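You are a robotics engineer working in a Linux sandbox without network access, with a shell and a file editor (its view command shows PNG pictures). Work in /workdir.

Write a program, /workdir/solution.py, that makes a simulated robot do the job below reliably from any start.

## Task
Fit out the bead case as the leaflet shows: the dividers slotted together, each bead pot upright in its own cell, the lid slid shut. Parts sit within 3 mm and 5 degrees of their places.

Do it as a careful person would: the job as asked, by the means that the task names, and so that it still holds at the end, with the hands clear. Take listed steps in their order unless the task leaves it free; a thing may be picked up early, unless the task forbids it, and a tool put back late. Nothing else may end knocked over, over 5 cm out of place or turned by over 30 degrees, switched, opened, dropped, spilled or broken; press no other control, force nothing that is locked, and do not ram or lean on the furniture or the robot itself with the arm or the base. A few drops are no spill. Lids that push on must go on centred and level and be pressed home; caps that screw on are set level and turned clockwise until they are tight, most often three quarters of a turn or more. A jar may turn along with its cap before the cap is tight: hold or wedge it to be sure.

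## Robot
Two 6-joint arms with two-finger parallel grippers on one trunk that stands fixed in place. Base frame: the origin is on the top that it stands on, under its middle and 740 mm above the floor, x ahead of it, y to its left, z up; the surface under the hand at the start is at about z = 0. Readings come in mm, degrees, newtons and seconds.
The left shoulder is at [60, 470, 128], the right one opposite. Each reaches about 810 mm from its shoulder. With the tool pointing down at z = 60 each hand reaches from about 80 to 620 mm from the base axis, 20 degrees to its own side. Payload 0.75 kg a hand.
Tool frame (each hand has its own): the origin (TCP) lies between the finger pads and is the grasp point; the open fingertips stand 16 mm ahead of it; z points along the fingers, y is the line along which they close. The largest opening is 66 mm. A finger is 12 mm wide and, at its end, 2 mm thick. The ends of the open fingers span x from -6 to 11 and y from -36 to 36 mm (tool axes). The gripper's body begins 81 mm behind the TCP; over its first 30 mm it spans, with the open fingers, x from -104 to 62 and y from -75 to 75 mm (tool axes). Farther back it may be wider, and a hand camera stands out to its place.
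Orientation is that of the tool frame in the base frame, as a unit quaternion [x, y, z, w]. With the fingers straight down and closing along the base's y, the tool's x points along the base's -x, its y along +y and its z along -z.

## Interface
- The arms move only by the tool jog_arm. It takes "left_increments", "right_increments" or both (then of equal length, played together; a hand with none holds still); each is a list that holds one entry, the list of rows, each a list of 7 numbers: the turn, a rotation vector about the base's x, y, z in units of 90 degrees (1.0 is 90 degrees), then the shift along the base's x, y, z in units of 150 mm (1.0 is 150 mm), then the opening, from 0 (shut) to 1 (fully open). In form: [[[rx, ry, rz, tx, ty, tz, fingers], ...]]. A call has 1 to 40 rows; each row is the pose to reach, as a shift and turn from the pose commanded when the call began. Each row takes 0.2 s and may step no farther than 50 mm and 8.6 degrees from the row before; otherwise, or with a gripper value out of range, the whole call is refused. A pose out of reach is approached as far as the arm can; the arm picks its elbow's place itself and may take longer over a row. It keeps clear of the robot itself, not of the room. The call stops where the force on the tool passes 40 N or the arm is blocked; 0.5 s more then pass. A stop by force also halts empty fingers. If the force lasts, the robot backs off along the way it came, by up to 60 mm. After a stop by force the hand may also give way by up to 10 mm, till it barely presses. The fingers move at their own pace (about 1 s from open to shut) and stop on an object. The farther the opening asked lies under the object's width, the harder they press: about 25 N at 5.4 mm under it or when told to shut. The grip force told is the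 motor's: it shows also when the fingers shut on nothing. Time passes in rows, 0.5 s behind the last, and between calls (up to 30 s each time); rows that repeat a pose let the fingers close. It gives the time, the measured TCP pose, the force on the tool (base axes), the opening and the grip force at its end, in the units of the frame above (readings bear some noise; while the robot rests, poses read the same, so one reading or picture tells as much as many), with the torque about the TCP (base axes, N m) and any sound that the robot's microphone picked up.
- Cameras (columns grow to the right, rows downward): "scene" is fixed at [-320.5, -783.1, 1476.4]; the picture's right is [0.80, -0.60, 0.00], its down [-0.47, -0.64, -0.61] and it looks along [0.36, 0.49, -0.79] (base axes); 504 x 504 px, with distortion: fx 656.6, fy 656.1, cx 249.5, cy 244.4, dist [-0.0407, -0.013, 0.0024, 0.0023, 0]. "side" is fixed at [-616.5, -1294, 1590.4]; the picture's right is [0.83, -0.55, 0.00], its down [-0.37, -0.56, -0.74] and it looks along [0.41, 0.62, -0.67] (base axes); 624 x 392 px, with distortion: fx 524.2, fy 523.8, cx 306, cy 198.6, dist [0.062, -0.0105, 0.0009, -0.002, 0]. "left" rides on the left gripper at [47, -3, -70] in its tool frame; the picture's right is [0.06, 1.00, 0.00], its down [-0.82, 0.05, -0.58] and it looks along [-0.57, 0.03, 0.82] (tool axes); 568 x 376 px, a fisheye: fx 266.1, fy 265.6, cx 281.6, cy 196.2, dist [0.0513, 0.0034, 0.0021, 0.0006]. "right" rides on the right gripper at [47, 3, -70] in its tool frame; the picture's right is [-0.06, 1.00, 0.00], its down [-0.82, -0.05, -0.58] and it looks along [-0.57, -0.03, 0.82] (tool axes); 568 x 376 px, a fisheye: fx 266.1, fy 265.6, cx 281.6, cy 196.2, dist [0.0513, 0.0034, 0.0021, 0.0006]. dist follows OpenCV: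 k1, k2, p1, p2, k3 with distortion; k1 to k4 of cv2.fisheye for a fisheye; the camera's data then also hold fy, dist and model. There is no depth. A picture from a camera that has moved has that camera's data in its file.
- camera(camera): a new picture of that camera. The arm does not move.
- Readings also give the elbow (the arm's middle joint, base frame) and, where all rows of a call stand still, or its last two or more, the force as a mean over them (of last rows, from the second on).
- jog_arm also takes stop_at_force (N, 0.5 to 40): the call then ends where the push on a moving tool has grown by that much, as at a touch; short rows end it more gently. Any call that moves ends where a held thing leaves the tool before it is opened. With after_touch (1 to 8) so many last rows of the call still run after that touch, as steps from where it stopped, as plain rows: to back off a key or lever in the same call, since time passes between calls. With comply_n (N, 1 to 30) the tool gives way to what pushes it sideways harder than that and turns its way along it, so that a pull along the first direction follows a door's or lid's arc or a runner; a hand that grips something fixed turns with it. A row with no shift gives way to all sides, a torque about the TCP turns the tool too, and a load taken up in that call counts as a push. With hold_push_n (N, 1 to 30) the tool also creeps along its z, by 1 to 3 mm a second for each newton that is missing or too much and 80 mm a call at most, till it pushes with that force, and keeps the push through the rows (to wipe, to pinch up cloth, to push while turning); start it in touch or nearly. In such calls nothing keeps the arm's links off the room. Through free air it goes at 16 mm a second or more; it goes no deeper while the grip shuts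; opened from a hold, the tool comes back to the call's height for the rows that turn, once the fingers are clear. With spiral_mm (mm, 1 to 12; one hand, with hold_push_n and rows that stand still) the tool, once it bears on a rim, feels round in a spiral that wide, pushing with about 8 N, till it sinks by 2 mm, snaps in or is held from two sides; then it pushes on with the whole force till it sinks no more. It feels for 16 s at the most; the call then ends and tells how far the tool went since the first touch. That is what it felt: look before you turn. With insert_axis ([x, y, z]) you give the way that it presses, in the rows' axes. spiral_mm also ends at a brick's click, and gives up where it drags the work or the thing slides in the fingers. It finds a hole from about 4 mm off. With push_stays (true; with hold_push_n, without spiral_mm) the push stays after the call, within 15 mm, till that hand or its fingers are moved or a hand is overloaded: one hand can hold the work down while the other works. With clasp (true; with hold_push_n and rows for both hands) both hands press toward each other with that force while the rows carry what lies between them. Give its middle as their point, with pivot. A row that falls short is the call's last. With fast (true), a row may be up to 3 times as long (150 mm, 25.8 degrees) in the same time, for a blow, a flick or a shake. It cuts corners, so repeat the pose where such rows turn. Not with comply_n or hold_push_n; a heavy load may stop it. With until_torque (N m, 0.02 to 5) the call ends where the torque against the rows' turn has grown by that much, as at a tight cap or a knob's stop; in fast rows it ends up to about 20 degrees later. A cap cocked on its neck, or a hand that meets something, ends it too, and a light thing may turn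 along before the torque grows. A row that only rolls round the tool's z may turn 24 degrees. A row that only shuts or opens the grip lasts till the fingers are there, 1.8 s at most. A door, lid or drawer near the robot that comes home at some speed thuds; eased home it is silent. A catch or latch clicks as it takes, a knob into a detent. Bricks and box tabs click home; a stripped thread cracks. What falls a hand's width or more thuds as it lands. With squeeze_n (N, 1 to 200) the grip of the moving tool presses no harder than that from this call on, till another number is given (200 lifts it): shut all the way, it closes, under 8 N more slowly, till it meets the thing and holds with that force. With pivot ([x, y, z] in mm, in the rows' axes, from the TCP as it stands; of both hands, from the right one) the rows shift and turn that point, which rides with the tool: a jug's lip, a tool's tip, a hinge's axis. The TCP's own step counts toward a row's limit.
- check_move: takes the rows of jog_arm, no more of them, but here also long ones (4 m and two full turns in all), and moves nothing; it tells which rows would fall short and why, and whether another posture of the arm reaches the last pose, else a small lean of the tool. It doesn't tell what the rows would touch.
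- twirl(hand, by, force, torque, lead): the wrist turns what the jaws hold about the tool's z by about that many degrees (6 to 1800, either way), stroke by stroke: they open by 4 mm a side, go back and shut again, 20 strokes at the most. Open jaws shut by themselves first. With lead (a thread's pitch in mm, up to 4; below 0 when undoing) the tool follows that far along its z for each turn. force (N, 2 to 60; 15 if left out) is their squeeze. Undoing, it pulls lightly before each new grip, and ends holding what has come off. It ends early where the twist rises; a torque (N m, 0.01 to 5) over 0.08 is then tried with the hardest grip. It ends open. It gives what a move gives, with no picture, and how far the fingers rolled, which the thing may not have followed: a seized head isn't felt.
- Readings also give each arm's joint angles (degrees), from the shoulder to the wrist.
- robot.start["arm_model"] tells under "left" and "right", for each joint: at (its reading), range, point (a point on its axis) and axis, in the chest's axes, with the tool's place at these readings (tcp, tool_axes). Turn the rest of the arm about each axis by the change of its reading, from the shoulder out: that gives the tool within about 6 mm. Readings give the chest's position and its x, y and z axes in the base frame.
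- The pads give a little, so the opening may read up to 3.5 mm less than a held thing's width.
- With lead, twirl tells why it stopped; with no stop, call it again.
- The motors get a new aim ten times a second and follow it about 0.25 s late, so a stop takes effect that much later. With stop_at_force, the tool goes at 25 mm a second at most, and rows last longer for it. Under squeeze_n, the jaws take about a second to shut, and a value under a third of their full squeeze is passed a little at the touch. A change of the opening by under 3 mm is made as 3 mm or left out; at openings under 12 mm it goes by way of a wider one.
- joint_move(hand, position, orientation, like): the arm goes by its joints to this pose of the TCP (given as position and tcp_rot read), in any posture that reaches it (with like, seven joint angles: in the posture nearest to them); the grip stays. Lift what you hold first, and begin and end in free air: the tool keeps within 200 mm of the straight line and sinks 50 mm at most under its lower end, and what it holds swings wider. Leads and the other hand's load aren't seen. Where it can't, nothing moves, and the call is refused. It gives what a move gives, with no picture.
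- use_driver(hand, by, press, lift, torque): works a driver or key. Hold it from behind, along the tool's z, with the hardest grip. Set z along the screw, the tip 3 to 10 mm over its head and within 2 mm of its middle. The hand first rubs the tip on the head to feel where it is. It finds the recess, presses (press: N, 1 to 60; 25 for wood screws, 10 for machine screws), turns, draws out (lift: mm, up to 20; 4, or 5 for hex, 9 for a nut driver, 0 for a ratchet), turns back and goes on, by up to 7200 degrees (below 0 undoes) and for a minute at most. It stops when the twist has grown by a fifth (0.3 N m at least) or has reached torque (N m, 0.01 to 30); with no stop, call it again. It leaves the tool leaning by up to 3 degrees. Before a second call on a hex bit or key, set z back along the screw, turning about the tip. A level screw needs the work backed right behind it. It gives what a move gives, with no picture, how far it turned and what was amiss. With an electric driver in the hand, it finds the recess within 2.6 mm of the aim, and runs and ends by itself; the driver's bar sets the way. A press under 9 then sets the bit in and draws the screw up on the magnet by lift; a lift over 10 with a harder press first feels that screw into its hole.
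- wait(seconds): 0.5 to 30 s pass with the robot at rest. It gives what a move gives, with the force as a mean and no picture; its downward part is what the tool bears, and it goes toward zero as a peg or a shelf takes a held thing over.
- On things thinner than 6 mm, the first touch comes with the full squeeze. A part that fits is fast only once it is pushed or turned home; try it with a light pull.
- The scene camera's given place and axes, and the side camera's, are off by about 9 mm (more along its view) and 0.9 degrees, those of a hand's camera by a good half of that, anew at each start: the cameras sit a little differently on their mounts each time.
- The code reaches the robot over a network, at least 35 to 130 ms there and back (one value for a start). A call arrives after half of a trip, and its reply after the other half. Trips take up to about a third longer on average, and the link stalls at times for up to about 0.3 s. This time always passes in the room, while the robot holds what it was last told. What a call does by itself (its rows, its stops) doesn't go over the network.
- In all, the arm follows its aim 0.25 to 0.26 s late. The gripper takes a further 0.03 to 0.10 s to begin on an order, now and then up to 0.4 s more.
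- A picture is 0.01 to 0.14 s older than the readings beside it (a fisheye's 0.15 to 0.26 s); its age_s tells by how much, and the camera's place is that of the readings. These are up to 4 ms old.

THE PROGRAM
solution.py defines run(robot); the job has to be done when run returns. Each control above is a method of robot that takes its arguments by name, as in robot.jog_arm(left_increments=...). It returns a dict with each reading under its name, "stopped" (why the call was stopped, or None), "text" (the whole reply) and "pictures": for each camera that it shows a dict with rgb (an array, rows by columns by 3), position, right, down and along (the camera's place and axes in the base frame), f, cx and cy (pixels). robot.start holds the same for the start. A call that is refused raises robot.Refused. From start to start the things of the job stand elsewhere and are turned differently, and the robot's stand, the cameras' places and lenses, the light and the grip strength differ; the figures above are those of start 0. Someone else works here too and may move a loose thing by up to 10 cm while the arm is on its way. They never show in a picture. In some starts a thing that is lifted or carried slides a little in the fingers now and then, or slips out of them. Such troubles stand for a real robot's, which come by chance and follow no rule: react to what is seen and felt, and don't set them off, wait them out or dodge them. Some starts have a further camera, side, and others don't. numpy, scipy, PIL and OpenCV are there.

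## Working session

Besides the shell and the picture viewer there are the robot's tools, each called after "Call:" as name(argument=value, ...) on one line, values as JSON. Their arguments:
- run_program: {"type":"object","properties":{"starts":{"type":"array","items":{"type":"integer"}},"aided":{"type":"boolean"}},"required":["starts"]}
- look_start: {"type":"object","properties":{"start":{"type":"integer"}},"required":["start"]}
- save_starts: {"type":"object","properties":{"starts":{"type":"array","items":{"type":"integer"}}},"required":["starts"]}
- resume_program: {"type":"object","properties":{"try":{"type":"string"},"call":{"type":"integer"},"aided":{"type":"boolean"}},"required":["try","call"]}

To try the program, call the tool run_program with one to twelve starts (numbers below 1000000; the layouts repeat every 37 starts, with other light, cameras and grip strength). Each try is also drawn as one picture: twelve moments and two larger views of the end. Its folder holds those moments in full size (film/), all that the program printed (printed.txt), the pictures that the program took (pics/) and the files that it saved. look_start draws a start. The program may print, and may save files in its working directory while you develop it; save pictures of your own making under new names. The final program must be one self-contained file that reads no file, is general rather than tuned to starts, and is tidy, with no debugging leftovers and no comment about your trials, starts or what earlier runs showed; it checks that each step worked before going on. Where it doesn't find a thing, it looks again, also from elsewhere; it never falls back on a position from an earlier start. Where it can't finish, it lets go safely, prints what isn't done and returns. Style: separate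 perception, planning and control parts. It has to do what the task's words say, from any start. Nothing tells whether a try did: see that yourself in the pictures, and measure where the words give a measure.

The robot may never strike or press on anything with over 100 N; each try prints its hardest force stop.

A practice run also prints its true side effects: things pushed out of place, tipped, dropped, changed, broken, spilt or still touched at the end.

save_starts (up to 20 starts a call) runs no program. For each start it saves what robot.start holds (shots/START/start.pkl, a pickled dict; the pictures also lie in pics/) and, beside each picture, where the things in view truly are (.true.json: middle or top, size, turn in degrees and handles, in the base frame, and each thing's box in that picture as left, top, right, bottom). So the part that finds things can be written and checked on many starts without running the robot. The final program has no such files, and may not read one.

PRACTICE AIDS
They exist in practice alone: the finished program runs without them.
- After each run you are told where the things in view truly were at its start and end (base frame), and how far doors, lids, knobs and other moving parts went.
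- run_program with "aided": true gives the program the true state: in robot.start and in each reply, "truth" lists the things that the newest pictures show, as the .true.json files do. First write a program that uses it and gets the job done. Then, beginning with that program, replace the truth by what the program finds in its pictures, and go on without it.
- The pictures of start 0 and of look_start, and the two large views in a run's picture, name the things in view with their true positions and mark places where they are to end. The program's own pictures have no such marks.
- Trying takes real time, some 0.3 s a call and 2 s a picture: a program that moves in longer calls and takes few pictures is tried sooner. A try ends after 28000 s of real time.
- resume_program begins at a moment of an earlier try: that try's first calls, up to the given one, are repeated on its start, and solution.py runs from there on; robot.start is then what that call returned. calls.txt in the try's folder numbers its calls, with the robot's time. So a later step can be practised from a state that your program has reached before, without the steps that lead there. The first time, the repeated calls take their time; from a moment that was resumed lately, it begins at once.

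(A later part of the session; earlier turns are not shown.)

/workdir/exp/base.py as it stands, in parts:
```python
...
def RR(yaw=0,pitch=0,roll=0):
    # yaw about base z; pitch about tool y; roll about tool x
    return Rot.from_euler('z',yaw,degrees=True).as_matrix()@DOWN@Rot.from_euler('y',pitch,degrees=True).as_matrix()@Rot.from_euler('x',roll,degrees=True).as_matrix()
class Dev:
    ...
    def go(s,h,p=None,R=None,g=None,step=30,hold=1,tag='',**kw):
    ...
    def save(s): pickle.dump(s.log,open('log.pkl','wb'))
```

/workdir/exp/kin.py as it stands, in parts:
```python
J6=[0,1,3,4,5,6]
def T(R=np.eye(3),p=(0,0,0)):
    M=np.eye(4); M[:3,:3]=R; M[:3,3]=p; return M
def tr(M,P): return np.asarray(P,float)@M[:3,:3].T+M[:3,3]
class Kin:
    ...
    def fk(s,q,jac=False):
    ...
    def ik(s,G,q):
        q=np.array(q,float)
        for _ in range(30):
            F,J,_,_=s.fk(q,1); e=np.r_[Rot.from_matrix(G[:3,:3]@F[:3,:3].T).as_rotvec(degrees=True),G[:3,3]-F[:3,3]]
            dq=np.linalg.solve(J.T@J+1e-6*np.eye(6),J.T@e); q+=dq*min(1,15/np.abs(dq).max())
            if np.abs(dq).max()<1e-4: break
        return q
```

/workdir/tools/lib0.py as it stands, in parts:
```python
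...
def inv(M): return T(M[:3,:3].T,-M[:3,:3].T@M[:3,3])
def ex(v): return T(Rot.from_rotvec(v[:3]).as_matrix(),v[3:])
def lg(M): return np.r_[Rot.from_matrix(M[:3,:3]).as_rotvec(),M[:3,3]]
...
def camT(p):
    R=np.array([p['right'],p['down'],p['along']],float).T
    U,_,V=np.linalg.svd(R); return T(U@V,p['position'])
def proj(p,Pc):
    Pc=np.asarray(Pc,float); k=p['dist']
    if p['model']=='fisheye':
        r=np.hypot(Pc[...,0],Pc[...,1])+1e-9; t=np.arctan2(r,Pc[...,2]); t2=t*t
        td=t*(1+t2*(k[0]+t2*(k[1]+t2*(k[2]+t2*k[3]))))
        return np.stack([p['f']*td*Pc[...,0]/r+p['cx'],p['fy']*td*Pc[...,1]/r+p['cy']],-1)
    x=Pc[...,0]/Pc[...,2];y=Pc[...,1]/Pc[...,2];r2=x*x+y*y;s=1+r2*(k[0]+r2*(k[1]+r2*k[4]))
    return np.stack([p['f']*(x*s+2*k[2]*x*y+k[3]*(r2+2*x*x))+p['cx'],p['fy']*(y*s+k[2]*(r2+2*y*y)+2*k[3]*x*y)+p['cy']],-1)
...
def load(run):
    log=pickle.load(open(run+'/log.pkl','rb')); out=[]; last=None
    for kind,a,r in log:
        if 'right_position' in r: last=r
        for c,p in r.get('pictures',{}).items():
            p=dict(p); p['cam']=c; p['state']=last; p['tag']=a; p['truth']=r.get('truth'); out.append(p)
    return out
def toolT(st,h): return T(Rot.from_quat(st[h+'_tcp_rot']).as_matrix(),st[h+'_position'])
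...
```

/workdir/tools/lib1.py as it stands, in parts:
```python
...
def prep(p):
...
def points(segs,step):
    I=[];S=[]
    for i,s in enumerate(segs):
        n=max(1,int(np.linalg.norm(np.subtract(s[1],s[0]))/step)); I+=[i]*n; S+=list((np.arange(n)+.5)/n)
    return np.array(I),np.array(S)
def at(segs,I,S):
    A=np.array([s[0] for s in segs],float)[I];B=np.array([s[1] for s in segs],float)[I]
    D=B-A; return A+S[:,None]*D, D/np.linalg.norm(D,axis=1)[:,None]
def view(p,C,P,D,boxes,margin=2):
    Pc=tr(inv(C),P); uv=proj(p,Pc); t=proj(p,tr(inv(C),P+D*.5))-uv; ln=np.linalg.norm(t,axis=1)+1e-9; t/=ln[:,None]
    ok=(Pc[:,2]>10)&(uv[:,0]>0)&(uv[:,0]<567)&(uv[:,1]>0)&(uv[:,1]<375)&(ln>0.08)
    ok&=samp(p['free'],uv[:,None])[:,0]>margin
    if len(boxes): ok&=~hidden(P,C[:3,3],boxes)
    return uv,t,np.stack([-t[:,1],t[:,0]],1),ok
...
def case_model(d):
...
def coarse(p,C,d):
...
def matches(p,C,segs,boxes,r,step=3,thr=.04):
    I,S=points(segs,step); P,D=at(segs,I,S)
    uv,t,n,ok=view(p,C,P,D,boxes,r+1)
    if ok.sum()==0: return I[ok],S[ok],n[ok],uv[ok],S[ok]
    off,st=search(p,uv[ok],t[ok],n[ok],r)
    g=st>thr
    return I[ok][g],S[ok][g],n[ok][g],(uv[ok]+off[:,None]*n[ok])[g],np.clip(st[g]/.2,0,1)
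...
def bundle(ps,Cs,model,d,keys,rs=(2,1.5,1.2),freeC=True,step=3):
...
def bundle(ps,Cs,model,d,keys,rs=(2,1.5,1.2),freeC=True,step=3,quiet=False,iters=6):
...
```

```bash
cd /workdir; cat > /tmp/a.py <<'E'
import sys; sys.path.insert(0,'tools')
from lib1 import *; from kin0 import *; from plot import plot
np.set_printoptions(precision=2,suppress=True,linewidth=200)
l=pickle.load(open('runs/006_start8/log.pkl','rb'))
K=Kin(l[0][2],'right'); pq=None
n={}; E=[]; EC=[]
for k,a,r in l:
    if k=='jog' and a[4]!='':
        j,qc=a[4]; n[j]=n.get(j,0)+1; q=np.array(r['right_joint angles'])[J6]
        F=K.fk(q); G=toolT(r,'right'); E.append(np.r_[Rot.from_matrix(G[:3,:3]@F[:3,:3].T).as_rotvec(degrees=True),G[:3,3]-F[:3,3]])
        if j in(1,2,4) and 8<n[j]<24: print(j,q,r['right_position'],r['right_elbow'],r['chest position'])
    if k=='cam' and a[1]!='': EC.append(lg(inv(F)@camT(r['pictures']['right']))*[57.3,57.3,57.3,1,1,1])
print(np.mean(E,0),np.std(E,0)); print(np.mean(EC,0),np.std(EC,0))
E
python3 /tmp/a.py
```

```text
1 [ 61.6  31.7  66.6   1.5  85.4 -28.3] [289.5, -34.1, 109.3] [159.0, -287.0, 352.1] [-0.1, 0.1, 127.9]
1 [ 61.6  32.1  66.6   1.5  85.5 -28.3] [289.5, -34.4, 106.5] [160.1, -285.0, 350.9] [-0.1, 0.1, 127.9]
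1 [ 61.6  32.1  66.5   1.5  85.8 -28.3] [289.1, -35.2, 106.8] [160.1, -285.0, 350.9] [-0.1, 0.1, 127.9]
1 [ 61.6  32.1  66.4   1.3  85.8 -28.3] [289.7, -35.1, 107.0] [160.1, -285.0, 350.9] [-0.1, 0.1, 127.9]
1 [ 61.7  32.1  66.4   1.3  85.6 -28.3] [289.8, -34.6, 107.0] [160.1, -285.0, 350.9] [-0.1, 0.1, 127.9]
1 [ 61.7  32.1  66.4   1.3  85.7 -28.3] [289.6, -34.8, 107.1] [160.1, -285.0, 350.9] [-0.1, 0.1, 127.9]
1 [ 61.7  32.1  66.4   1.3  85.4 -28.3] [290.1, -33.6, 107.3] [160.1, -285.0, 350.9] [-0.1, 0.1, 127.9]
1 [ 61.7  32.   66.4   1.3  85.7 -28.3] [289.6, -34.6, 107.9] [158.9, -286.1, 351.0] [-0.1, 0.1, 127.9]
1 [ 61.7  31.6  66.2   1.3  85.6 -28.3] [290.0, -33.9, 112.4] [159.1, -287.1, 351.9] [-0.1, 0.1, 127.9]
1 [ 61.7  31.2  66.4   1.3  85.6 -28.3] [289.7, -34.1, 114.6] [157.8, -288.0, 353.9] [-0.1, 0.1, 127.9]
1 [ 61.7  30.8  66.4   1.3  85.5 -28.3] [289.9, -33.8, 118.2] [156.9, -289.8, 355.0] [-0.1, 0.1, 127.9]
1 [ 61.7  30.5  66.4   1.3  85.6 -28.3] [290.1, -33.9, 120.7] [156.8, -290.8, 355.9] [-0.1, 0.1, 127.9]
1 [ 61.7  30.5  66.4   1.3  85.7 -28.3] [289.8, -34.3, 121.1] [156.8, -290.8, 355.9] [-0.1, 0.1, 127.9]
1 [ 61.7  30.5  66.1   1.3  86.  -28.3] [289.5, -34.3, 122.4] [156.0, -291.0, 356.0] [-0.1, 0.1, 127.9]
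1 [ 61.7  29.9  66.1   1.3  85.6 -28.3] [290.3, -32.9, 127.5] [155.0, -293.0, 357.9] [-0.1, 0.1, 127.9]
2 [ 61.8  29.3  70.    1.3  85.2 -28.2] [282.6, -45.8, 113.3] [154.0, -294.9, 360.9] [-0.1, 0.1, 127.9]
2 [ 61.8  29.3  70.4   1.3  85.3 -28.2] [281.6, -47.4, 111.3] [154.0, -294.9, 360.9] [-0.1, 0.1, 127.9]
2 [ 61.8  29.3  70.5   1.3  85.5 -28.2] [281.0, -48.3, 111.1] [154.0, -294.9, 360.9] [-0.1, 0.1, 127.9]
2 [ 61.8  29.3  70.    1.3  85.4 -28.2] [282.1, -46.5, 113.1] [154.0, -294.9, 360.9] [-0.1, 0.1, 127.9]
2 [ 61.8  29.3  69.7   1.3  85.7 -28.2] [282.4, -45.8, 114.9] [154.0, -294.9, 360.9] [-0.1, 0.1, 127.9]
2 [ 61.8  29.3  69.2   1.3  85.5 -28.2] [283.6, -43.5, 117.1] [154.0, -294.9, 360.9] [-0.1, 0.1, 127.9]
2 [ 61.8  29.3  68.8   1.3  85.5 -28.2] [284.4, -42.0, 119.1] [154.0, -294.9, 360.9] [-0.1, 0.1, 127.9]
2 [ 61.8  29.4  68.    1.3  85.9 -28.2] [285.2, -40.0, 122.1] [153.9, -294.2, 360.2] [-0.1, 0.1, 127.9]
2 [ 61.8  29.4  67.9   1.3  85.4 -28.2] [286.3, -38.3, 122.0] [153.9, -294.2, 360.2] [-0.1, 0.1, 127.9]
2 [ 61.8  29.4  67.5   1.3  85.4 -28.2] [287.1, -37.1, 123.9] [153.9, -294.2, 360.2] [-0.1, 0.1, 127.9]
2 [ 61.8  29.4  67.    1.3  85.7 -28.2] [287.3, -36.1, 126.7] [153.9, -294.2, 360.2] [-0.1, 0.1, 127.9]
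2 [ 61.8  29.5  66.8   1.3  85.6 -28.2] [288.2, -35.0, 127.5] [153.9, -294.2, 360.2] [-0.1, 0.1, 127.9]
2 [ 61.8  29.5  66.5   1.3  85.6 -28.2] [288.4, -33.9, 129.5] [153.9, -294.2, 360.2] [-0.1, 0.1, 127.9]
2 [ 61.8  29.5  65.8   1.3  85.7 -28.2] [289.8, -31.5, 133.0] [153.9, -294.2, 360.2] [-0.1, 0.1, 127.9]
2 [ 61.8  29.5  65.4   1.3  85.6 -28.2] [290.6, -30.0, 134.5] [153.9, -294.2, 360.2] [-0.1, 0.1, 127.9]
4 [ 61.8  29.6  66.3   1.4  90.  -28.3] [281.2, -46.6, 129.7] [153.9, -294.0, 359.0] [-0.1, 0.1, 127.9]
4 [ 61.8  29.6  66.3   1.4  90.4 -28.3] [280.8, -47.3, 129.9] [153.9, -294.0, 359.0] [-0.1, 0.1, 127.9]
4 [ 61.8  29.6  66.3   1.4  89.8 -28.3] [281.8, -45.7, 129.6] [153.9, -294.0, 359.0] [-0.1, 0.1, 127.9]
4 [ 61.8  29.6  66.3   1.4  89.8 -28.3] [281.8, -45.8, 129.6] [153.9, -294.0, 359.0] [-0.1, 0.1, 127.9]
4 [ 61.8  29.6  66.3   1.4  89.3 -28.3] [282.7, -43.9, 129.2] [153.9, -294.0, 359.0] [-0.1, 0.1, 127.9]
4 [ 61.8  29.6  66.3   1.4  88.7 -28.3] [283.4, -42.3, 129.2] [153.9, -294.0, 359.0] [-0.1, 0.1, 127.9]
4 [ 61.8  29.6  66.3   1.4  88.1 -28.3] [284.4, -40.5, 129.2] [153.9, -294.0, 359.0] [-0.1, 0.1, 127.9]
4 [ 61.8  29.7  66.3   1.4  87.6 -28.3] [285.4, -38.9, 128.9] [154.9, -294.1, 359.1] [-0.1, 0.1, 127.9]
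4 [ 61.8  29.7  66.3   1.4  87.  -28.3] [286.1, -37.1, 128.9] [154.9, -294.1, 359.1] [-0.1, 0.1, 127.9]
4 [ 61.8  29.6  66.3   1.4  86.5 -28.3] [287.1, -35.7, 128.8] [154.9, -294.1, 359.1] [-0.1, 0.1, 127.9]
4 [ 61.8  29.6  66.3   1.4  86.4 -28.3] [287.2, -35.5, 128.8] [154.9, -294.1, 359.1] [-0.1, 0.1, 127.9]
4 [ 61.8  29.7  66.3   1.4  85.9 -28.3] [288.2, -33.8, 128.8] [154.9, -294.1, 359.1] [-0.1, 0.1, 127.9]
4 [ 61.8  29.7  66.2   1.4  85.5 -28.3] [288.8, -32.3, 128.7] [154.9, -294.1, 359.1] [-0.1, 0.1, 127.9]
4 [ 61.8  29.7  66.2   1.4  84.8 -28.3] [289.8, -30.4, 128.7] [154.9, -294.1, 359.1] [-0.1, 0.1, 127.9]
4 [ 61.8  29.7  66.2   1.4  84.  -28.3] [291.2, -27.6, 128.7] [154.9, -294.1, 359.1] [-0.1, 0.1, 127.9]
[ 0.01  0.01  0.01 -0.17  0.09  0.05] [0.07 0.06 0.06 0.24 0.18 0.29]
[-26.9  -28.55  90.19  48.35   4.03 -70.67] [0.04 0.09 0.05 0.21 0.22 0.28]
```

```bash
cd /workdir; cat exp/base.py exp/kin.py > solution.py; cat >> solution.py <<'E'
def run(robot):
    global print
    d=Dev(robot); K=Kin(robot.start,'right'); print=lambda *a:None
    try:
        d.go('left',[300,330,260],RR())
        d.go('right',[290,-30,130],RR(90),hold=3)
        q0=K.ik(T(*d.cmd['right'][::-1]),np.array(d.last['right_joint angles'])[J6])
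        for mode,(step,hold) in enumerate([(0.6,0),(30,4)]):
          for j in (1,4):
            st=[.15,.3,.4,.4,.2,.4][j]
            seq=list(range(1,13))+list(range(11,-1,-1))
            for i,k in enumerate(seq):
                q=q0.copy(); q[j]+=k*st; G=K.fk(q)
                d.go('right',G[:3,3],G[:3,:3],hold=hold,step=step if j==1 else step/3,tag=(j,q,mode))
                if i%6==5:
                    d.go('right',hold=0,tag=(j,q,'still')); r=robot.wait(seconds=2); d.log.append(('jog',(0,0,0,0,(j,q,'wait')),r))
    finally: d.save()
E
```

```text
(no output)
```

Call:
run_program(starts=[8])

```text
start 8: the program ran to its end; ended at 213 s after 130 calls; force stops 0; side effects: none; picture: runs/007_start8/film.png
truly, at the start (base frame, mm): long divider middle [367.0, -255.0, 26.0], turned -90.0 degrees; long divider middle [399.0, -255.0, 26.0], turned -90.0 degrees; short divider middle [431.0, -255.0, 26.0], turned -90.0 degrees; short divider middle [463.0, -255.0, 26.0], turned -90.0 degrees; red bead pot middle [331.0, 161.0, 32.0], turned 158.0 degrees; orange bead pot middle [122.0, 207.0, 18.0], turned -87.0 degrees; yellow bead pot middle [458.0, 261.0, 32.0], turned -172.0 degrees; green bead pot middle [179.0, 389.0, 18.0], turned -173.0 degrees; teal bead pot middle [313.0, 280.0, 32.0], turned -102.0 degrees; blue bead pot middle [205.0, 134.0, 32.0], turned 25.0 degrees; purple bead pot middle [466.0, 17.0, 32.0], turned -91.0 degrees; pink bead pot middle [358.0, 341.0, 32.0], turned 25.0 degrees; white bead pot middle [461.0, 350.0, 32.0], turned 2.0 degrees; sliding lid middle [257.0, -255.0, 31.0], turned -90.0 degrees; wooden bead case middle [305.0, -10.0, 41.0], turned -90.0 degrees; green project board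 middle [325.0, -40.0, 11.0], turned -90.0 degrees
truly, at the end (base frame, mm): long divider middle [367.0, -255.0, 26.0], turned -90.0 degrees; long divider middle [399.0, -255.0, 26.0], turned -90.0 degrees; short divider middle [431.0, -255.0, 26.0], turned -90.0 degrees; short divider middle [463.0, -255.0, 26.0], turned -90.0 degrees; red bead pot middle [331.0, 161.0, 32.0], turned 158.0 degrees; orange bead pot middle [122.0, 207.0, 18.0], turned -87.0 degrees; yellow bead pot middle [458.0, 261.0, 32.0], turned -172.0 degrees; green bead pot middle [179.0, 389.0, 18.0], turned -173.0 degrees; teal bead pot middle [313.0, 280.0, 32.0], turned -102.0 degrees; blue bead pot middle [205.0, 134.0, 32.0], turned 25.0 degrees; purple bead pot middle [466.0, 17.0, 32.0], turned -91.0 degrees; pink bead pot middle [358.0, 341.0, 32.0], turned 25.0 degrees; white bead pot middle [461.0, 350.0, 32.0], turned 2.0 degrees; sliding lid middle [257.0, -255.0, 31.0], turned -90.0 degrees; wooden bead case middle [305.0, -10.0, 41.0], turned -90.0 degrees; green project board middle [325.0, -40.0, 11.0], turned -90.0 degrees
```

```bash
cd /workdir; cat > /tmp/a.py <<'E'
import sys,glob; sys.path.insert(0,'tools')
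from lib1 import *; from kin0 import *; from plot import plot
np.set_printoptions(precision=1,suppress=True,linewidth=200)
l=pickle.load(open(sorted(glob.glob('runs/*'))[-1]+'/log.pkl','rb'))
out=[]
for k,a,r in l:
    if k=='jog' and a[4]!='':
        j,qc,m=a[4]; q=np.array(r['right_joint angles'])[J6]
        out.append('%d %-5s %5.1f '%(j,m,qc[j])+' '.join('%5.1f'%x for x in q))
n=len(out)//4
for i in range(n): print(' | '.join(out[i+k*n] for k in range(4)))
E
python3 /tmp/a.py
```

```text
1 0      29.5  61.6  29.3  66.5   1.4  85.3 -28.1 | 4 0      84.3  61.8  30.6  66.3   1.4  85.6 -28.2 | 1 1      29.5  61.8  30.0  66.3   1.3  85.4 -28.2 | 4 1      84.3  61.9  30.6  66.1   1.2  85.7 -28.3
1 0      29.8  61.6  29.5  66.5   1.4  85.3 -28.2 | 4 0      84.5  61.8  30.5  66.3   1.4  85.8 -28.2 | 1 1      29.8  61.8  30.0  66.5   1.3  85.1 -28.2 | 4 1      84.5  61.9  30.5  66.2   1.2  85.7 -28.3
1 0      30.1  61.6  30.0  66.5   1.4  85.5 -28.2 | 4 0      84.7  61.8  30.4  66.3   1.4  85.8 -28.2 | 1 1      30.1  61.8  30.0  66.5   1.3  85.5 -28.2 | 4 1      84.7  61.9  30.4  66.3   1.5  86.0 -28.3
1 0      30.4  61.6  30.3  66.5   1.4  85.4 -28.2 | 4 0      84.9  61.8  30.4  66.3   1.2  86.2 -28.2 | 1 1      30.4  61.8  30.4  66.5   1.3  85.6 -28.2 | 4 1      84.9  61.9  30.3  66.6   1.5  85.8 -28.3
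1 0      30.7  61.6  30.6  66.5   1.4  85.3 -28.2 | 4 0      85.1  61.8  30.4  66.4   1.2  86.2 -28.2 | 1 1      30.7  61.8  30.8  66.5   1.3  85.6 -28.2 | 4 1      85.1  61.9  30.3  66.6   1.3  86.4 -28.3
1 0      31.0  61.7  30.7  66.5   1.4  85.3 -28.3 | 4 0      85.3  61.8  30.3  66.4   1.5  86.7 -28.2 | 1 1      31.0  61.8  30.9  66.5   1.3  85.5 -28.2 | 4 1      85.3  61.9  30.3  66.5   1.3  86.7 -28.3
1 still  31.0  61.7  30.7  66.5   1.4  85.3 -28.3 | 4 still  85.3  61.8  30.3  66.4   1.5  86.7 -28.2 | 1 still  31.0  61.8  30.9  66.5   1.3  85.5 -28.2 | 4 still  85.3  61.9  30.3  66.5   1.3  86.7 -28.3
1 wait   31.0  61.7  30.8  66.5   1.4  85.3 -28.3 | 4 wait   85.3  61.8  30.3  66.3   1.5  86.7 -28.2 | 1 wait   31.0  61.8  31.0  66.4   1.3  85.5 -28.2 | 4 wait   85.3  61.9  30.2  66.5   1.3  86.7 -28.3
1 0      31.3  61.7  31.1  66.5   1.4  85.4 -28.3 | 4 0      85.5  61.8  30.2  66.3   1.3  87.0 -28.2 | 1 1      31.3  61.8  31.3  66.4   1.3  85.6 -28.2 | 4 1      85.5  61.9  30.2  66.5   1.3  86.7 -28.3
1 0      31.6  61.7  31.4  66.5   1.4  85.5 -28.2 | 4 0      85.7  61.8  30.2  66.3   1.3  87.0 -28.2 | 1 1      31.6  61.8  31.4  66.4   1.3  85.5 -28.2 | 4 1      85.7  61.9  30.2  66.5   1.6  87.1 -28.3
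1 0      31.9  61.7  31.7  66.5   1.4  85.3 -28.2 | 4 0      85.9  61.8  30.2  66.3   1.3  87.0 -28.2 | 1 1      31.9  61.8  31.7  66.4   1.3  85.5 -28.2 | 4 1      85.9  61.9  30.1  66.4   1.3  87.5 -28.3
1 0      32.2  61.7  31.9  66.5   1.4  85.3 -28.2 | 4 0      86.1  61.8  30.2  66.3   1.3  87.8 -28.2 | 1 1      32.2  61.8  31.9  66.5   1.3  85.3 -28.2 | 4 1      86.1  61.8  30.1  66.4   1.3  87.5 -28.3
1 0      32.5  61.7  32.3  66.6   1.4  85.3 -28.2 | 4 0      86.3  61.8  30.2  66.3   1.3  87.7 -28.2 | 1 1      32.5  61.8  32.1  66.6   1.3  85.1 -28.2 | 4 1      86.3  61.9  30.1  66.4   1.3  87.5 -28.3
1 0      32.8  61.7  32.6  66.6   1.4  85.5 -28.2 | 4 0      86.5  61.8  30.2  66.3   1.3  87.7 -28.2 | 1 1      32.8  61.8  32.8  66.6   1.3  85.8 -28.2 | 4 1      86.5  61.9  30.1  66.4   1.3  88.1 -28.3
1 still  32.8  61.7  32.6  66.5   1.4  85.5 -28.2 | 4 still  86.5  61.8  30.1  66.3   1.3  87.7 -28.2 | 1 still  32.8  61.8  32.8  66.6   1.3  85.8 -28.2 | 4 still  86.5  61.9  30.1  66.3   1.3  88.1 -28.3
1 wait   32.8  61.7  32.7  66.5   1.4  85.5 -28.2 | 4 wait   86.5  61.8  30.1  66.3   1.3  87.7 -28.2 | 1 wait   32.8  61.8  32.8  66.5   1.3  85.8 -28.2 | 4 wait   86.5  61.9  30.1  66.3   1.3  88.1 -28.3
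1 0      32.5  61.7  32.7  66.5   1.4  85.8 -28.2 | 4 0      86.3  61.8  30.1  66.4   1.3  87.6 -28.2 | 1 1      32.5  61.8  32.8  66.5   1.3  85.5 -28.2 | 4 1      86.3  61.8  30.1  66.3   1.3  87.9 -28.3
1 0      32.2  61.7  32.7  66.5   1.4  85.4 -28.2 | 4 0      86.1  61.8  30.1  66.3   1.3  87.7 -28.2 | 1 1      32.2  61.8  32.8  66.4   1.3  85.7 -28.2 | 4 1      86.1  61.8  30.1  66.3   1.3  87.7 -28.3
1 0      31.9  61.7  32.7  66.5   1.4  85.7 -28.2 | 4 0      85.9  61.8  30.1  66.3   1.3  87.5 -28.2 | 1 1      31.9  61.8  32.8  66.4   1.3  85.7 -28.2 | 4 1      85.9  61.8  30.0  66.2   1.3  87.6 -28.3
1 0      31.6  61.7  32.7  66.4   1.4  85.9 -28.2 | 4 0      85.7  61.8  30.1  66.3   1.3  87.5 -28.2 | 1 1      31.6  61.8  32.8  66.4   1.3  85.6 -28.2 | 4 1      85.7  61.8  30.0  66.2   1.3  87.5 -28.3
1 0      31.3  61.7  32.6  66.3   1.4  85.4 -28.2 | 4 0      85.5  61.8  30.1  66.3   1.3  87.4 -28.2 | 1 1      31.3  61.8  32.6  66.3   1.3  85.4 -28.2 | 4 1      85.5  61.8  30.0  66.2   1.4  87.5 -28.3
1 0      31.0  61.7  32.3  66.3   1.4  85.6 -28.2 | 4 0      85.3  61.8  30.1  66.2   1.3  87.4 -28.2 | 1 1      31.0  61.8  32.6  66.3   1.3  85.7 -28.2 | 4 1      85.3  61.8  30.0  66.2   1.4  87.0 -28.3
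1 still  31.0  61.7  32.3  66.3   1.4  85.6 -28.2 | 4 still  85.3  61.8  30.1  66.1   1.3  87.4 -28.2 | 1 still  31.0  61.8  32.5  66.3   1.4  85.7 -28.2 | 4 still  85.3  61.8  30.0  66.2   1.4  86.9 -28.3
1 wait   31.0  61.8  32.2  66.3   1.4  85.6 -28.2 | 4 wait   85.3  61.8  30.0  66.1   1.3  87.1 -28.2 | 1 wait   31.0  61.8  32.5  66.3   1.4  85.7 -28.2 | 4 wait   85.3  61.8  30.0  66.2   1.4  86.9 -28.3
1 0      30.7  61.8  32.0  66.3   1.4  85.4 -28.2 | 4 0      85.1  61.8  30.0  66.1   1.3  86.8 -28.2 | 1 1      30.7  61.8  32.3  66.2   1.4  85.7 -28.3 | 4 1      85.1  61.8  30.0  66.2   1.4  86.5 -28.3
1 0      30.4  61.8  31.8  66.3   1.4  85.5 -28.2 | 4 0      84.9  61.8  30.0  66.1   1.3  86.3 -28.2 | 1 1      30.4  61.8  32.0  66.2   1.4  85.9 -28.3 | 4 1      84.9  61.8  30.0  66.2   1.4  86.5 -28.3
1 0      30.1  61.8  31.6  66.3   1.4  85.6 -28.2 | 4 0      84.7  61.8  30.0  66.1   1.3  86.3 -28.2 | 1 1      30.1  61.8  31.6  66.2   1.2  85.7 -28.3 | 4 1      84.7  61.8  30.0  66.2   1.4  86.0 -28.3
1 0      29.8  61.8  31.3  66.3   1.4  85.6 -28.2 | 4 0      84.5  61.8  30.0  66.1   1.3  85.9 -28.2 | 1 1      29.8  61.8  31.4  66.2   1.2  85.8 -28.3 | 4 1      84.5  61.8  30.0  66.2   1.4  86.1 -28.3
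1 0      29.5  61.8  31.0  66.3   1.4  85.6 -28.2 | 4 0      84.3  61.8  30.0  66.2   1.3  85.9 -28.2 | 1 1      29.5  61.8  31.2  66.1   1.2  85.8 -28.3 | 4 1      84.3  61.8  30.0  66.2   1.4  85.6 -28.3
1 0      29.2  61.8  30.7  66.3   1.4  85.6 -28.2 | 4 0      84.1  61.8  30.0  66.2   1.3  85.5 -28.2 | 1 1      29.2  61.9  30.8  66.1   1.2  85.8 -28.3 | 4 1      84.1  61.8  29.9  66.2   1.4  85.6 -28.3
1 still  29.2  61.8  30.7  66.3   1.4  85.6 -28.2 | 4 still  84.1  61.8  30.0  66.2   1.3  85.5 -28.2 | 1 still  29.2  61.9  30.8  66.1   1.2  85.8 -28.3 | 4 still  84.1  61.8  29.9  66.2   1.4  85.6 -28.3
1 wait   29.2  61.8  30.6  66.3   1.4  85.6 -28.2 | 4 wait   84.1  61.8  30.0  66.2   1.3  85.5 -28.2 | 1 wait   29.2  61.9  30.7  66.1   1.2  85.8 -28.3 | 4 wait   84.1  61.8  29.9  66.2   1.4  85.7 -28.3
```

```bash
cd /workdir; cat > exp/jm.py <<'E'
def jmove(d,K,h,q1,tag='',g=None):
    p0,R0=d.cmd[h]; q0=K.ik(T(R0,p0),np.array(d.last[h+'_joint angles'])[J6])
    if g is not None: d.grip[h]=g
    n=1
    while True:
        Gs=[K.fk(q0+(q1-q0)*k/n) for k in range(n+1)]
        if all(np.linalg.norm(a[:3,3]-b[:3,3])<40 and Rot.from_matrix(a[:3,:3]@b[:3,:3].T).magnitude()<np.radians(8) for a,b in zip(Gs,Gs[1:])): break
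        n+=1
    if min(G[2,3] for G in Gs)<100 or n>38: return False
    rows=[list(Rot.from_matrix(G[:3,:3]@R0.T).as_rotvec(degrees=True)/90)+list((G[:3,3]-p0)/150)+[d.grip[h]] for G in Gs[1:]+Gs[-1:]*2]
    r=d.r.jog_arm(**{h+'_increments':[rows]}); d.cmd[h]=[Gs[-1][:3,3],Gs[-1][:3,:3]]; d.last=r; d.log.append(('jog',(h,*d.cmd[h],d.grip[h],tag),r))
    if r['stopped'] or any('reach' in k for k in r): print('TROUBLE',r['stopped'],[v for k,v in r.items() if 'reach' in k],q1.round())
    return True
E
cat exp/base.py exp/kin.py exp/jm.py > solution.py; cat >> solution.py <<'E'
def run(robot):
    d=Dev(robot); rng=np.random.default_rng(1)
    cy=[t for t in robot.start['truth'] if 'case' in t['name']][0]['centre'][1]
    try:
        for h,o,sg in (('right','left',1),('left','right',-1)):
            K=Kin(robot.start,h)
            p=d.cmd[o][0]; d.go(o,[p[0],p[1],280],hold=0); d.go(o,[330,sg*430,280],RR(),hold=0)
            n=0
            while n<36:
                yaw=rng.uniform(-180,180); R=RR(yaw,rng.uniform(-15,35),rng.uniform(-20,20))
                look=R@np.array([-.42,0,.9]); dist=rng.uniform(170,330)
                cam=np.array([305,cy,50])+np.r_[rng.uniform(-40,40,2),0]-look*dist
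                p=cam-R@np.array([47,0,-70])
                back=p-R[:,2]*150
                if p[2]<115 or max(p[0],back[0])>400 or min(p[0],back[0])<170: continue
                qn=np.array(d.last[h+'_joint angles'])[J6]; q=K.ik(T(R,p),qn)
                if np.abs(K.fk(q)-T(R,p)).max()>.1 or (q<K.rng[:,0]+8).any() or (q>K.rng[:,1]-8).any() or q[4]<25 or abs(q[3])>70 or abs(q[5]-qn[5])>120: continue
                if jmove(d,K,h,q): d.cam(h); n+=1
            q=K.ik(T(RR(),[300,cy-sg*100,250]),np.array([55,20,0,0,90,55.])); jmove(d,K,h,q)
    finally: d.save()
E
```

```text
(no output)
```

Call:
run_program(starts=[8,0,3], aided=true)

```text
start 8: the program ran to its end; ended at 229 s after 150 calls; force stops 0; side effects: none; picture: runs/008_start8/film.png
truly, at the start (base frame, mm): long divider middle [367.0, -255.0, 26.0], turned -90.0 degrees; long divider middle [399.0, -255.0, 26.0], turned -90.0 degrees; short divider middle [431.0, -255.0, 26.0], turned -90.0 degrees; short divider middle [463.0, -255.0, 26.0], turned -90.0 degrees; red bead pot middle [331.0, 161.0, 32.0], turned 158.0 degrees; orange bead pot middle [122.0, 207.0, 18.0], turned -87.0 degrees; yellow bead pot middle [458.0, 261.0, 32.0], turned -172.0 degrees; green bead pot middle [179.0, 389.0, 18.0], turned -173.0 degrees; teal bead pot middle [313.0, 280.0, 32.0], turned -102.0 degrees; blue bead pot middle [205.0, 134.0, 32.0], turned 25.0 degrees; purple bead pot middle [466.0, 17.0, 32.0], turned -91.0 degrees; pink bead pot middle [358.0, 341.0, 32.0], turned 25.0 degrees; white bead pot middle [461.0, 350.0, 32.0], turned 2.0 degrees; sliding lid middle [257.0, -255.0, 31.0], turned -90.0 degrees; wooden bead case middle [305.0, -10.0, 41.0], turned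 -90.0 degrees; green project board middle [325.0, -40.0, 11.0], turned -90.0 degrees
truly, at the end (base frame, mm): long divider middle [367.0, -255.0, 26.0], turned -90.0 degrees; long divider middle [399.0, -255.0, 26.0], turned -90.0 degrees; short divider middle [431.0, -255.0, 26.0], turned -90.0 degrees; short divider middle [463.0, -255.0, 26.0], turned -90.0 degrees; red bead pot middle [331.0, 161.0, 32.0], turned 158.0 degrees; orange bead pot middle [122.0, 207.0, 18.0], turned -87.0 degrees; yellow bead pot middle [458.0, 261.0, 32.0], turned -172.0 degrees; green bead pot middle [179.0, 389.0, 18.0], turned -173.0 degrees; teal bead pot middle [313.0, 280.0, 32.0], turned -102.0 degrees; blue bead pot middle [205.0, 134.0, 32.0], turned 25.0 degrees; purple bead pot middle [466.0, 17.0, 32.0], turned -91.0 degrees; pink bead pot middle [358.0, 341.0, 32.0], turned 25.0 degrees; white bead pot middle [461.0, 350.0, 32.0], turned 2.0 degrees; sliding lid middle [257.0, -255.0, 31.0], turned -90.0 degrees; wooden bead case middle [305.0, -10.0, 41.0], turned -90.0 degrees; green project board middle [325.0, -40.0, 11.0], turned -90.0 degrees
 left cmd [353.8 222.  280. ] err [-0.5  0.6 -0.8] [ 0.11  0.11 -0.  ] F [-5.1, 5.2, -5.3] gap 66.0 t 1.1 stop None [] 0.5s
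 left cmd [330. 430. 280.] err [ 3.  -1.   2.8] [-0.34  0.23  0.46] F [5.8, -1.6, 3.3] gap 66.0 t 3.1 stop None [] 0.7s
TROUBLE None ['row 14 (row 14: the arm is stretched; short by 1.0 mm and 4.0 degrees)'] [ 56.  69. -43.   0. 154.  56.]
 right cmd [ 300. -110.  280.] err [32.7 72.8 39.7] [ -3.13 -15.76  80.93] F [-3.6, -4.7, -2.4] gap 66.0 t 113.1 stop None [] 0.5s
 right cmd [ 330. -430.  280.] err [36.9 71.9 42.3] [ -2.5  -15.97  79.62] F [5.0, 2.0, 4.1] gap 66.0 t 116.2 stop None [] 1.1s

start 0: the program ran to its end; ended at 223 s after 150 calls; force stops 0; side effects: none; picture: runs/008_start0/film.png
truly, at the start (base frame, mm): long divider middle [367.0, -155.0, 26.0], turned -90.0 degrees; long divider middle [399.0, -155.0, 26.0], turned -90.0 degrees; short divider middle [431.0, -155.0, 26.0], turned -90.0 degrees; short divider middle [463.0, -155.0, 26.0], turned -90.0 degrees; red bead pot middle [340.0, 243.0, 32.0], turned 46.0 degrees; orange bead pot middle [134.0, 223.0, 20.0], turned 119.0 degrees; yellow bead pot middle [400.0, 345.0, 32.0], turned -151.0 degrees; green bead pot middle [244.0, 398.0, 32.0], turned 39.0 degrees; teal bead pot middle [305.0, 509.0, 18.0], turned -174.0 degrees; blue bead pot middle [181.0, 63.0, 32.0], turned -137.0 degrees; purple bead pot middle [443.0, 88.0, 32.0], turned 161.0 degrees; pink bead pot middle [436.0, 509.0, 18.0], turned -6.0 degrees; white bead pot middle [307.0, 377.0, 32.0], turned 73.0 degrees; sliding lid middle [257.0, -155.0, 31.0], turned -90.0 degrees; wooden bead case middle [305.0, 90.0, 41.0], turned -90.0 degrees; green project board middle [325.0, 60.0, 11.0], turned -90.0 degrees
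truly, at the end (base frame, mm): long divider middle [367.0, -155.0, 26.0], turned -90.0 degrees; long divider middle [399.0, -155.0, 26.0], turned -90.0 degrees; short divider middle [431.0, -155.0, 26.0], turned -90.0 degrees; short divider middle [463.0, -155.0, 26.0], turned -90.0 degrees; red bead pot middle [340.0, 243.0, 32.0], turned 46.0 degrees; orange bead pot middle [134.0, 223.0, 20.0], turned 119.0 degrees; yellow bead pot middle [400.0, 345.0, 32.0], turned -151.0 degrees; green bead pot middle [244.0, 398.0, 32.0], turned 39.0 degrees; teal bead pot middle [305.0, 509.0, 18.0], turned -174.0 degrees; blue bead pot middle [181.0, 63.0, 32.0], turned -137.0 degrees; purple bead pot middle [443.0, 88.0, 32.0], turned 161.0 degrees; pink bead pot middle [436.0, 509.0, 18.0], turned -6.0 degrees; white bead pot middle [307.0, 377.0, 32.0], turned 73.0 degrees; sliding lid middle [257.0, -155.0, 31.0], turned -90.0 degrees; wooden bead case middle [305.0, 90.0, 41.0], turned -90.0 degrees; green project board middle [325.0, 60.0, 11.0], turned -90.0 degrees
 left cmd [285.8 209.8 280. ] err [ 2.4 -1.4 -2.1] [0.46 0.11 0.11] F [5.7, -5.1, 3.7] gap 66.0 t 0.9 stop None [] 0.4s
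 left cmd [330. 430. 280.] err [ 0.9 -1.8  1.5] [-0.34  0.34  0.11] F [3.6, -1.1, 2.8] gap 66.0 t 3.1 stop None [] 0.8s
TROUBLE None ['row 6 (row 6: the arm is stretched; short by 9.0 mm and 2.0 degrees)'] [ 81.  58.  17. -35. 103. -72.]
TROUBLE None ['row 5 (row 5: the arm is stretched; short by 4.0 mm and 7.0 degrees)'] [  62.   37.   42.    8.   85. -156.]
TROUBLE None ['row 20 (row 20: joint 6 at its end (1 is at the shoulder); short by 3.0 mm and 6.0 degrees)'] [ 78.  38.  49. -14.  85.  99.]
TROUBLE None ['row 4 (row 4: joint 6 at its end (1 is at the shoulder); short by 10.0 mm and 8.0 degrees)'] [ 65.  47.  19.   6.  96. 132.]
TROUBLE None ['row 13 (row 13: joint 6 at its end (1 is at the shoulder); short by 5.0 mm and 6.0 degrees)'] [ 67.  19.  78.  10.  49. 145.]
 right cmd [296.2 -17.3 280. ] err [ 37.1 -33.6 -37.2] [  1.05  -2.56 -35.05] F [-7.4, -10.7, -5.9] gap 66.0 t 107.8 stop None [] 0.5s
 right cmd [ 330. -430.  280.] err [ 39.8 -32.7 -35.2] [  1.4   -1.86 -35.52] F [5.7, 1.1, 3.3] gap 66.0 t 111.3 stop None [] 1.2s

start 3: the program ran to its end; ended at 224 s after 150 calls; force stops 0; side effects: none; picture: runs/008_start3/film.png
truly, at the start (base frame, mm): long divider middle [367.0, -255.0, 26.0], turned -90.0 degrees; long divider middle [399.0, -255.0, 26.0], turned -90.0 degrees; short divider middle [431.0, -255.0, 26.0], turned -90.0 degrees; short divider middle [463.0, -255.0, 26.0], turned -90.0 degrees; red bead pot middle [366.0, 155.0, 32.0], turned -155.0 degrees; orange bead pot middle [167.0, 303.0, 32.0], turned -164.0 degrees; yellow bead pot middle [432.0, 348.0, 32.0], turned 68.0 degrees; green bead pot middle [275.0, 352.0, 32.0], turned 36.0 degrees; teal bead pot middle [362.0, 335.0, 32.0], turned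 35.0 degrees; blue bead pot middle [205.0, 401.0, 18.0], turned 176.0 degrees; purple bead pot middle [449.0, -43.0, 32.0], turned 25.0 degrees; pink bead pot middle [477.0, 243.0, 32.0], turned 132.0 degrees; white bead pot middle [281.0, 249.0, 32.0], turned -54.0 degrees; sliding lid middle [257.0, -255.0, 31.0], turned -90.0 degrees; wooden bead case middle [305.0, -10.0, 41.0], turned -90.0 degrees; green project board middle [325.0, -40.0, 11.0], turned -90.0 degrees
truly, at the end (base frame, mm): long divider middle [367.0, -255.0, 26.0], turned -90.0 degrees; long divider middle [399.0, -255.0, 26.0], turned -90.0 degrees; short divider middle [431.0, -255.0, 26.0], turned -90.0 degrees; short divider middle [463.0, -255.0, 26.0], turned -90.0 degrees; red bead pot middle [366.0, 155.0, 32.0], turned -155.0 degrees; orange bead pot middle [167.0, 303.0, 32.0], turned -164.0 degrees; yellow bead pot middle [432.0, 348.0, 32.0], turned 68.0 degrees; green bead pot middle [275.0, 352.0, 32.0], turned 36.0 degrees; teal bead pot middle [362.0, 335.0, 32.0], turned 35.0 degrees; blue bead pot middle [205.0, 401.0, 18.0], turned 176.0 degrees; purple bead pot middle [449.0, -43.0, 32.0], turned 25.0 degrees; pink bead pot middle [477.0, 243.0, 32.0], turned 132.0 degrees; white bead pot middle [281.0, 249.0, 32.0], turned -54.0 degrees; sliding lid middle [257.0, -255.0, 31.0], turned -90.0 degrees; wooden bead case middle [305.0, -10.0, 41.0], turned -90.0 degrees; green project board middle [325.0, -40.0, 11.0], turned -90.0 degrees
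 left cmd [320.3 268.8 280. ] err [-2.1  1.4 -1.3] [ 0.23  0.23 -0.12] F [-5.3, 3.9, -3.9] gap 66.1 t 1.1 stop None [] 0.5s
 left cmd [330. 430. 280.] err [ 0.9 -0.8  3.9] [-0.34  0.11 -0.11] F [6.1, -0.7, 4.1] gap 66.1 t 2.9 stop None [] 0.7s
TROUBLE None ['row 14 (row 14: the arm is stretched; short by 2.0 mm and 4.0 degrees)'] [ 56.  69. -43.   0. 154.  56.]
 right cmd [ 300. -110.  280.] err [31.9 73.6 40. ] [ -3.13 -15.75  80.52] F [0.4, 1.4, 0.7] gap 66.1 t 111.9 stop None [] 0.5s
 right cmd [ 330. -430.  280.] err [34.6 71.6 45. ] [ -2.5  -15.98  79.78] F [5.6, 1.9, 3.9] gap 66.1 t 114.8 stop None [] 1.0s
```

```bash
cd /workdir; cat > /tmp/a.py <<'E'
import sys,glob; sys.path.insert(0,'tools')
from lib1 import *; from kin0 import *
d=dict(X=84,Y=96,x=76,y=88,zt=70,zr=60,zg=64.8,zf=17.5)
out={}
for s,cy in((8,-10),(0,90),(3,-10)):
    ps=load(f'runs/008_start{s}'); W=T(p=(305,cy,0)); st0=ps[0]['state']
    for h in('right','left'):
        K=Kin(st0,h); L=[]
        for p in ps[4:]:
            if p['cam']!=h: continue
            prep(p); C=coarse(p,inv(W)@camT(p),d); C=bundle([p],[C],case_model,d,[],rs=(3,2,1.5),quiet=True)[0][0]
            segs,boxes=case_model(d); I,S,n,tg,w=matches(p,C,segs,boxes,1.5); P=at(segs,I,S)[0]
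            I0,S0=points(segs,3); nv=view(p,C,*at(segs,I0,S0),boxes,2.5)[3].sum()
            r=((proj(p,tr(inv(C),P))-tg)*n).sum(1)
            q=np.array(p['state'][h+'_joint angles'])[J6]
            L.append(dict(q=q,C=W@C,G=camT(p),P=tr(W,P),n=n,tg=tg,w=w,med=np.median(abs(r)),frac=(abs(r)<.5).sum()/max(nv,1),nv=nv,K={k:p[k] for k in('f','fy','cx','cy','dist','model')},tool=toolT(p['state'],h)))
        out[s,h]=(K,L); print(s,h,' '.join('%.2f'%l['frac'] for l in L))
pickle.dump(out,open('/tmp/cal.pkl','wb'))
E
time python3 /tmp/a.py
```

```text
8 right 0.50 0.82 0.47 0.77 0.83 0.85 0.88 0.78 0.85 0.68 0.77 0.80 0.85 0.77 0.78 0.76 0.79 0.80 0.72 0.78 0.78 0.75 0.70 0.83 0.81 0.82 0.70 0.70 0.55 0.76 0.78 0.76 0.83 0.77 0.75 0.58
8 left 0.78 0.82 0.75 0.76 0.80 0.76 0.78 0.77 0.87 0.40 0.55 0.73 0.86 0.80 0.89 0.79 0.84 0.78 0.68 0.76 0.83 0.76 0.77 0.57 0.85 0.43 0.46 0.53 0.72 0.85 0.89 0.89 0.79 0.83 0.81 0.76
0 right 0.70 0.70 0.74 0.76 0.78 0.73 0.68 0.77 0.67 0.67 0.68 0.70 0.73 0.66 0.77 0.72 0.69 0.70 0.43 0.46 0.79 0.42 0.73 0.79 0.66 0.75 0.75 0.73 0.73 0.73 0.78 0.68 0.65 0.55 0.75 0.55
0 left 0.68 0.75 0.77 0.78 0.81 0.75 0.79 0.53 0.82 0.69 0.80 0.82 0.68 0.85 0.86 0.77 0.80 0.79 0.70 0.75 0.79 0.80 0.78 0.77 0.73 0.78 0.69 0.80 0.82 0.81 0.78 0.69 0.49 0.68 0.75 0.50
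3 right 0.33 0.79 0.44 0.69 0.74 0.40 0.79 0.71 0.80 0.66 0.72 0.72 0.75 0.81 0.71 0.69 0.77 0.84 0.67 0.75 0.75 0.71 0.46 0.79 0.80 0.56 0.68 0.68 0.47 0.76 0.76 0.79 0.77 0.72 0.69 0.44
3 left 0.81 0.75 0.72 0.69 0.80 0.72 0.71 0.64 0.75 0.69 0.73 0.67 0.78 0.67 0.75 0.73 0.66 0.68 0.60 0.69 0.69 0.52 0.74 0.67 0.80 0.44 0.70 0.75 0.67 0.80 0.79 0.79 0.68 0.75 0.74 0.67
real	1m34.883s
user	1m28.035s
sys	0m1.618s
```

```bash
cd /workdir; cat > /tmp/b.py <<'E'
import sys,glob; sys.path.insert(0,'tools')
from lib1 import *; from kin0 import *
np.set_printoptions(precision=2,suppress=True,linewidth=200)
out=pickle.load(open('/tmp/cal.pkl','rb')); sc=np.array([np.pi/180]*3+[1]*3)
def grav(K,q):
    G,J,A,P=K.fk(q,1)
    ms=[(.8,(P[1]+P[2])/2,1),(.35,(P[2]+P[3])/2,2),(.4,(P[3]+P[4])/2,3),(.15,P[5],4),(.75,tr(G,[-10,0,-120]),5)]
    return np.array([sum(np.cross(c-P[j],[0,0,-9.81*m])@A[j]/1000 for m,c,k in ms if k>=j) for j in range(6)])
for (s,h),(K,L) in out.items():
    L=[l for l in L if l['frac']>.65]
    for l in L:
        f=lambda v:((proj(l['K'],tr(inv(l['C']@ex(v*sc)),l['P']))-l['tg'])*l['n']).sum(1)
        r0=f(np.zeros(6)); J=np.array([(f(np.eye(6)[i]*.01)-r0)/.01 for i in range(6)]).T; w=l['w']**2/(1+(r0/.3)**2)
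        H=J.T@(J*w[:,None])/w.sum(); l['S']=np.linalg.cholesky(H).T; l['g']=grav(K,l['q'])
    X0=inv(K.fk(L[0]['q']))@L[0]['G']; qm=np.mean([l['q'] for l in L],0)
    def fit(terms,show=False):
        n=6+6*len(terms)
        def model(v,l):
            e=np.zeros(6); B=np.eye(4); q=l['q']; Y=np.eye(4)
            for k,t in enumerate(terms):
                c=v[6+6*k:12+6*k]
                if t=='off': e+=c
                if t=='grav': e+=c*l['g']
                if t=='lin': e+=c*np.radians(q-qm)
                if t=='sin': e+=c*np.sin(np.radians(q))
                if t=='cos': e+=c*np.cos(np.radians(q))
                if t=='sin2': e+=c*np.sin(2*np.radians(q))
                if t=='cos2': e+=c*np.cos(2*np.radians(q))
                if t=='sgn': e+=c*np.tanh(l['g']/.03)
                if t=='base': B=T(p=K.pt[0])@ex(c*sc)@T(p=-K.pt[0])
            return B@K.fk(q+e)@X0@ex(v[:6]*sc)
        def f(v): return np.concatenate([l['S']@(lg(inv(l['C'])@model(v,l))/sc) for l in L]+[v*.02])
        r=least_squares(f,np.zeros(n),method='lm'); e=np.linalg.norm(r.fun[:-n].reshape(-1,6),axis=1)
        print(s,h,terms,'rms px %.2f med %.2f'%(np.sqrt((e**2).mean()),np.median(e)))
        if show:
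            for t,c in zip(['X']+terms,r.x.reshape(-1,6)): print('    ',t,c)
    fit(['off']); fit(['off','grav'],1); fit(['off','grav','lin']); fit(['off','grav','sgn']); fit(['off','grav','base']); fit(['off','grav','sin','cos'])
E
time python3 /tmp/b.py
```

```text
8 right ['off'] rms px 0.38 med 0.33
8 right ['off', 'grav'] rms px 0.35 med 0.32
     X [-0.03  0.23  0.48 -2.61  0.91  2.26]
     off [ 1.21  0.58 -0.22 -2.86 -0.17 -1.85]
     grav [ 0.   -0.02 -0.07 -0.18  0.24  1.77]
8 right ['off', 'grav', 'lin'] rms px 0.34 med 0.30
8 right ['off', 'grav', 'sgn'] rms px 0.33 med 0.30
8 right ['off', 'grav', 'base'] rms px 0.32 med 0.27
8 right ['off', 'grav', 'sin', 'cos'] rms px 0.32 med 0.29
8 left ['off'] rms px 0.40 med 0.37
8 left ['off', 'grav'] rms px 0.38 med 0.33
     X [ 0.34  1.23 -1.53  3.03  2.13 -3.7 ]
     off [-0.04 -0.53 -0.52  0.35 -0.25 -0.54]
     grav [ 0.    0.03  0.16  0.42 -0.01 -0.62]
8 left ['off', 'grav', 'lin'] rms px 0.37 med 0.31
8 left ['off', 'grav', 'sgn'] rms px 0.38 med 0.31
8 left ['off', 'grav', 'base'] rms px 0.34 med 0.29
8 left ['off', 'grav', 'sin', 'cos'] rms px 0.34 med 0.30
0 right ['off'] rms px 1.01 med 0.78
0 right ['off', 'grav'] rms px 0.79 med 0.54
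     X [-0.19  0.75  0.03 -1.6   4.97 -6.07]
     off [-0.61 -1.25  4.44  2.97 -0.41 -1.7 ]
     grav [ 0.    0.09 -1.04  0.45  0.37 -2.5 ]
0 right ['off', 'grav', 'lin'] rms px 0.73 med 0.52
0 right ['off', 'grav', 'sgn'] rms px 0.77 med 0.55
0 right ['off', 'grav', 'base'] rms px 0.64 med 0.40
0 right ['off', 'grav', 'sin', 'cos'] rms px 0.72 med 0.51
0 left ['off'] rms px 0.49 med 0.46
0 left ['off', 'grav'] rms px 0.47 med 0.45
     X [ 0.2   1.3  -1.66 -0.19  3.93 -0.94]
     off [-0.61 -0.41  0.64  1.16  1.38  2.3 ]
     grav [ 0.   -0.03 -0.25  0.45  0.42  1.6 ]
0 left ['off', 'grav', 'lin'] rms px 0.46 med 0.45
0 left ['off', 'grav', 'sgn'] rms px 0.46 med 0.45
0 left ['off', 'grav', 'base'] rms px 0.27 med 0.23
0 left ['off', 'grav', 'sin', 'cos'] rms px 0.44 med 0.43
3 right ['off'] rms px 0.75 med 0.46
3 right ['off', 'grav'] rms px 0.58 med 0.47
     X [ 0.04  1.03 -1.35  1.2   4.67 -1.96]
     off [-0.1   1.67  2.11 -1.59  1.86 -0.69]
     grav [ 0.   -0.12 -0.69 -0.63  0.86 -0.23]
3 right ['off', 'grav', 'lin'] rms px 0.53 med 0.47
3 right ['off', 'grav', 'sgn'] rms px 0.57 med 0.50
3 right ['off', 'grav', 'base'] rms px 0.44 med 0.40
3 right ['off', 'grav', 'sin', 'cos'] rms px 0.51 med 0.45
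3 left ['off'] rms px 0.57 med 0.51
3 left ['off', 'grav'] rms px 0.50 med 0.46
     X [-0.37 -0.69  0.53 -0.74  2.05 -2.37]
     off [-1.37 -1.19  1.87  4.24 -0.57 -0.23]
     grav [ 0.    0.03 -0.32  0.72  0.32  1.74]
3 left ['off', 'grav', 'lin'] rms px 0.49 med 0.44
3 left ['off', 'grav', 'sgn'] rms px 0.50 med 0.46
3 left ['off', 'grav', 'base'] rms px 0.41 med 0.35
3 left ['off', 'grav', 'sin', 'cos'] rms px 0.47 med 0.43
real	2m2.194s
user	1m59.652s
sys	0m0.266s
```

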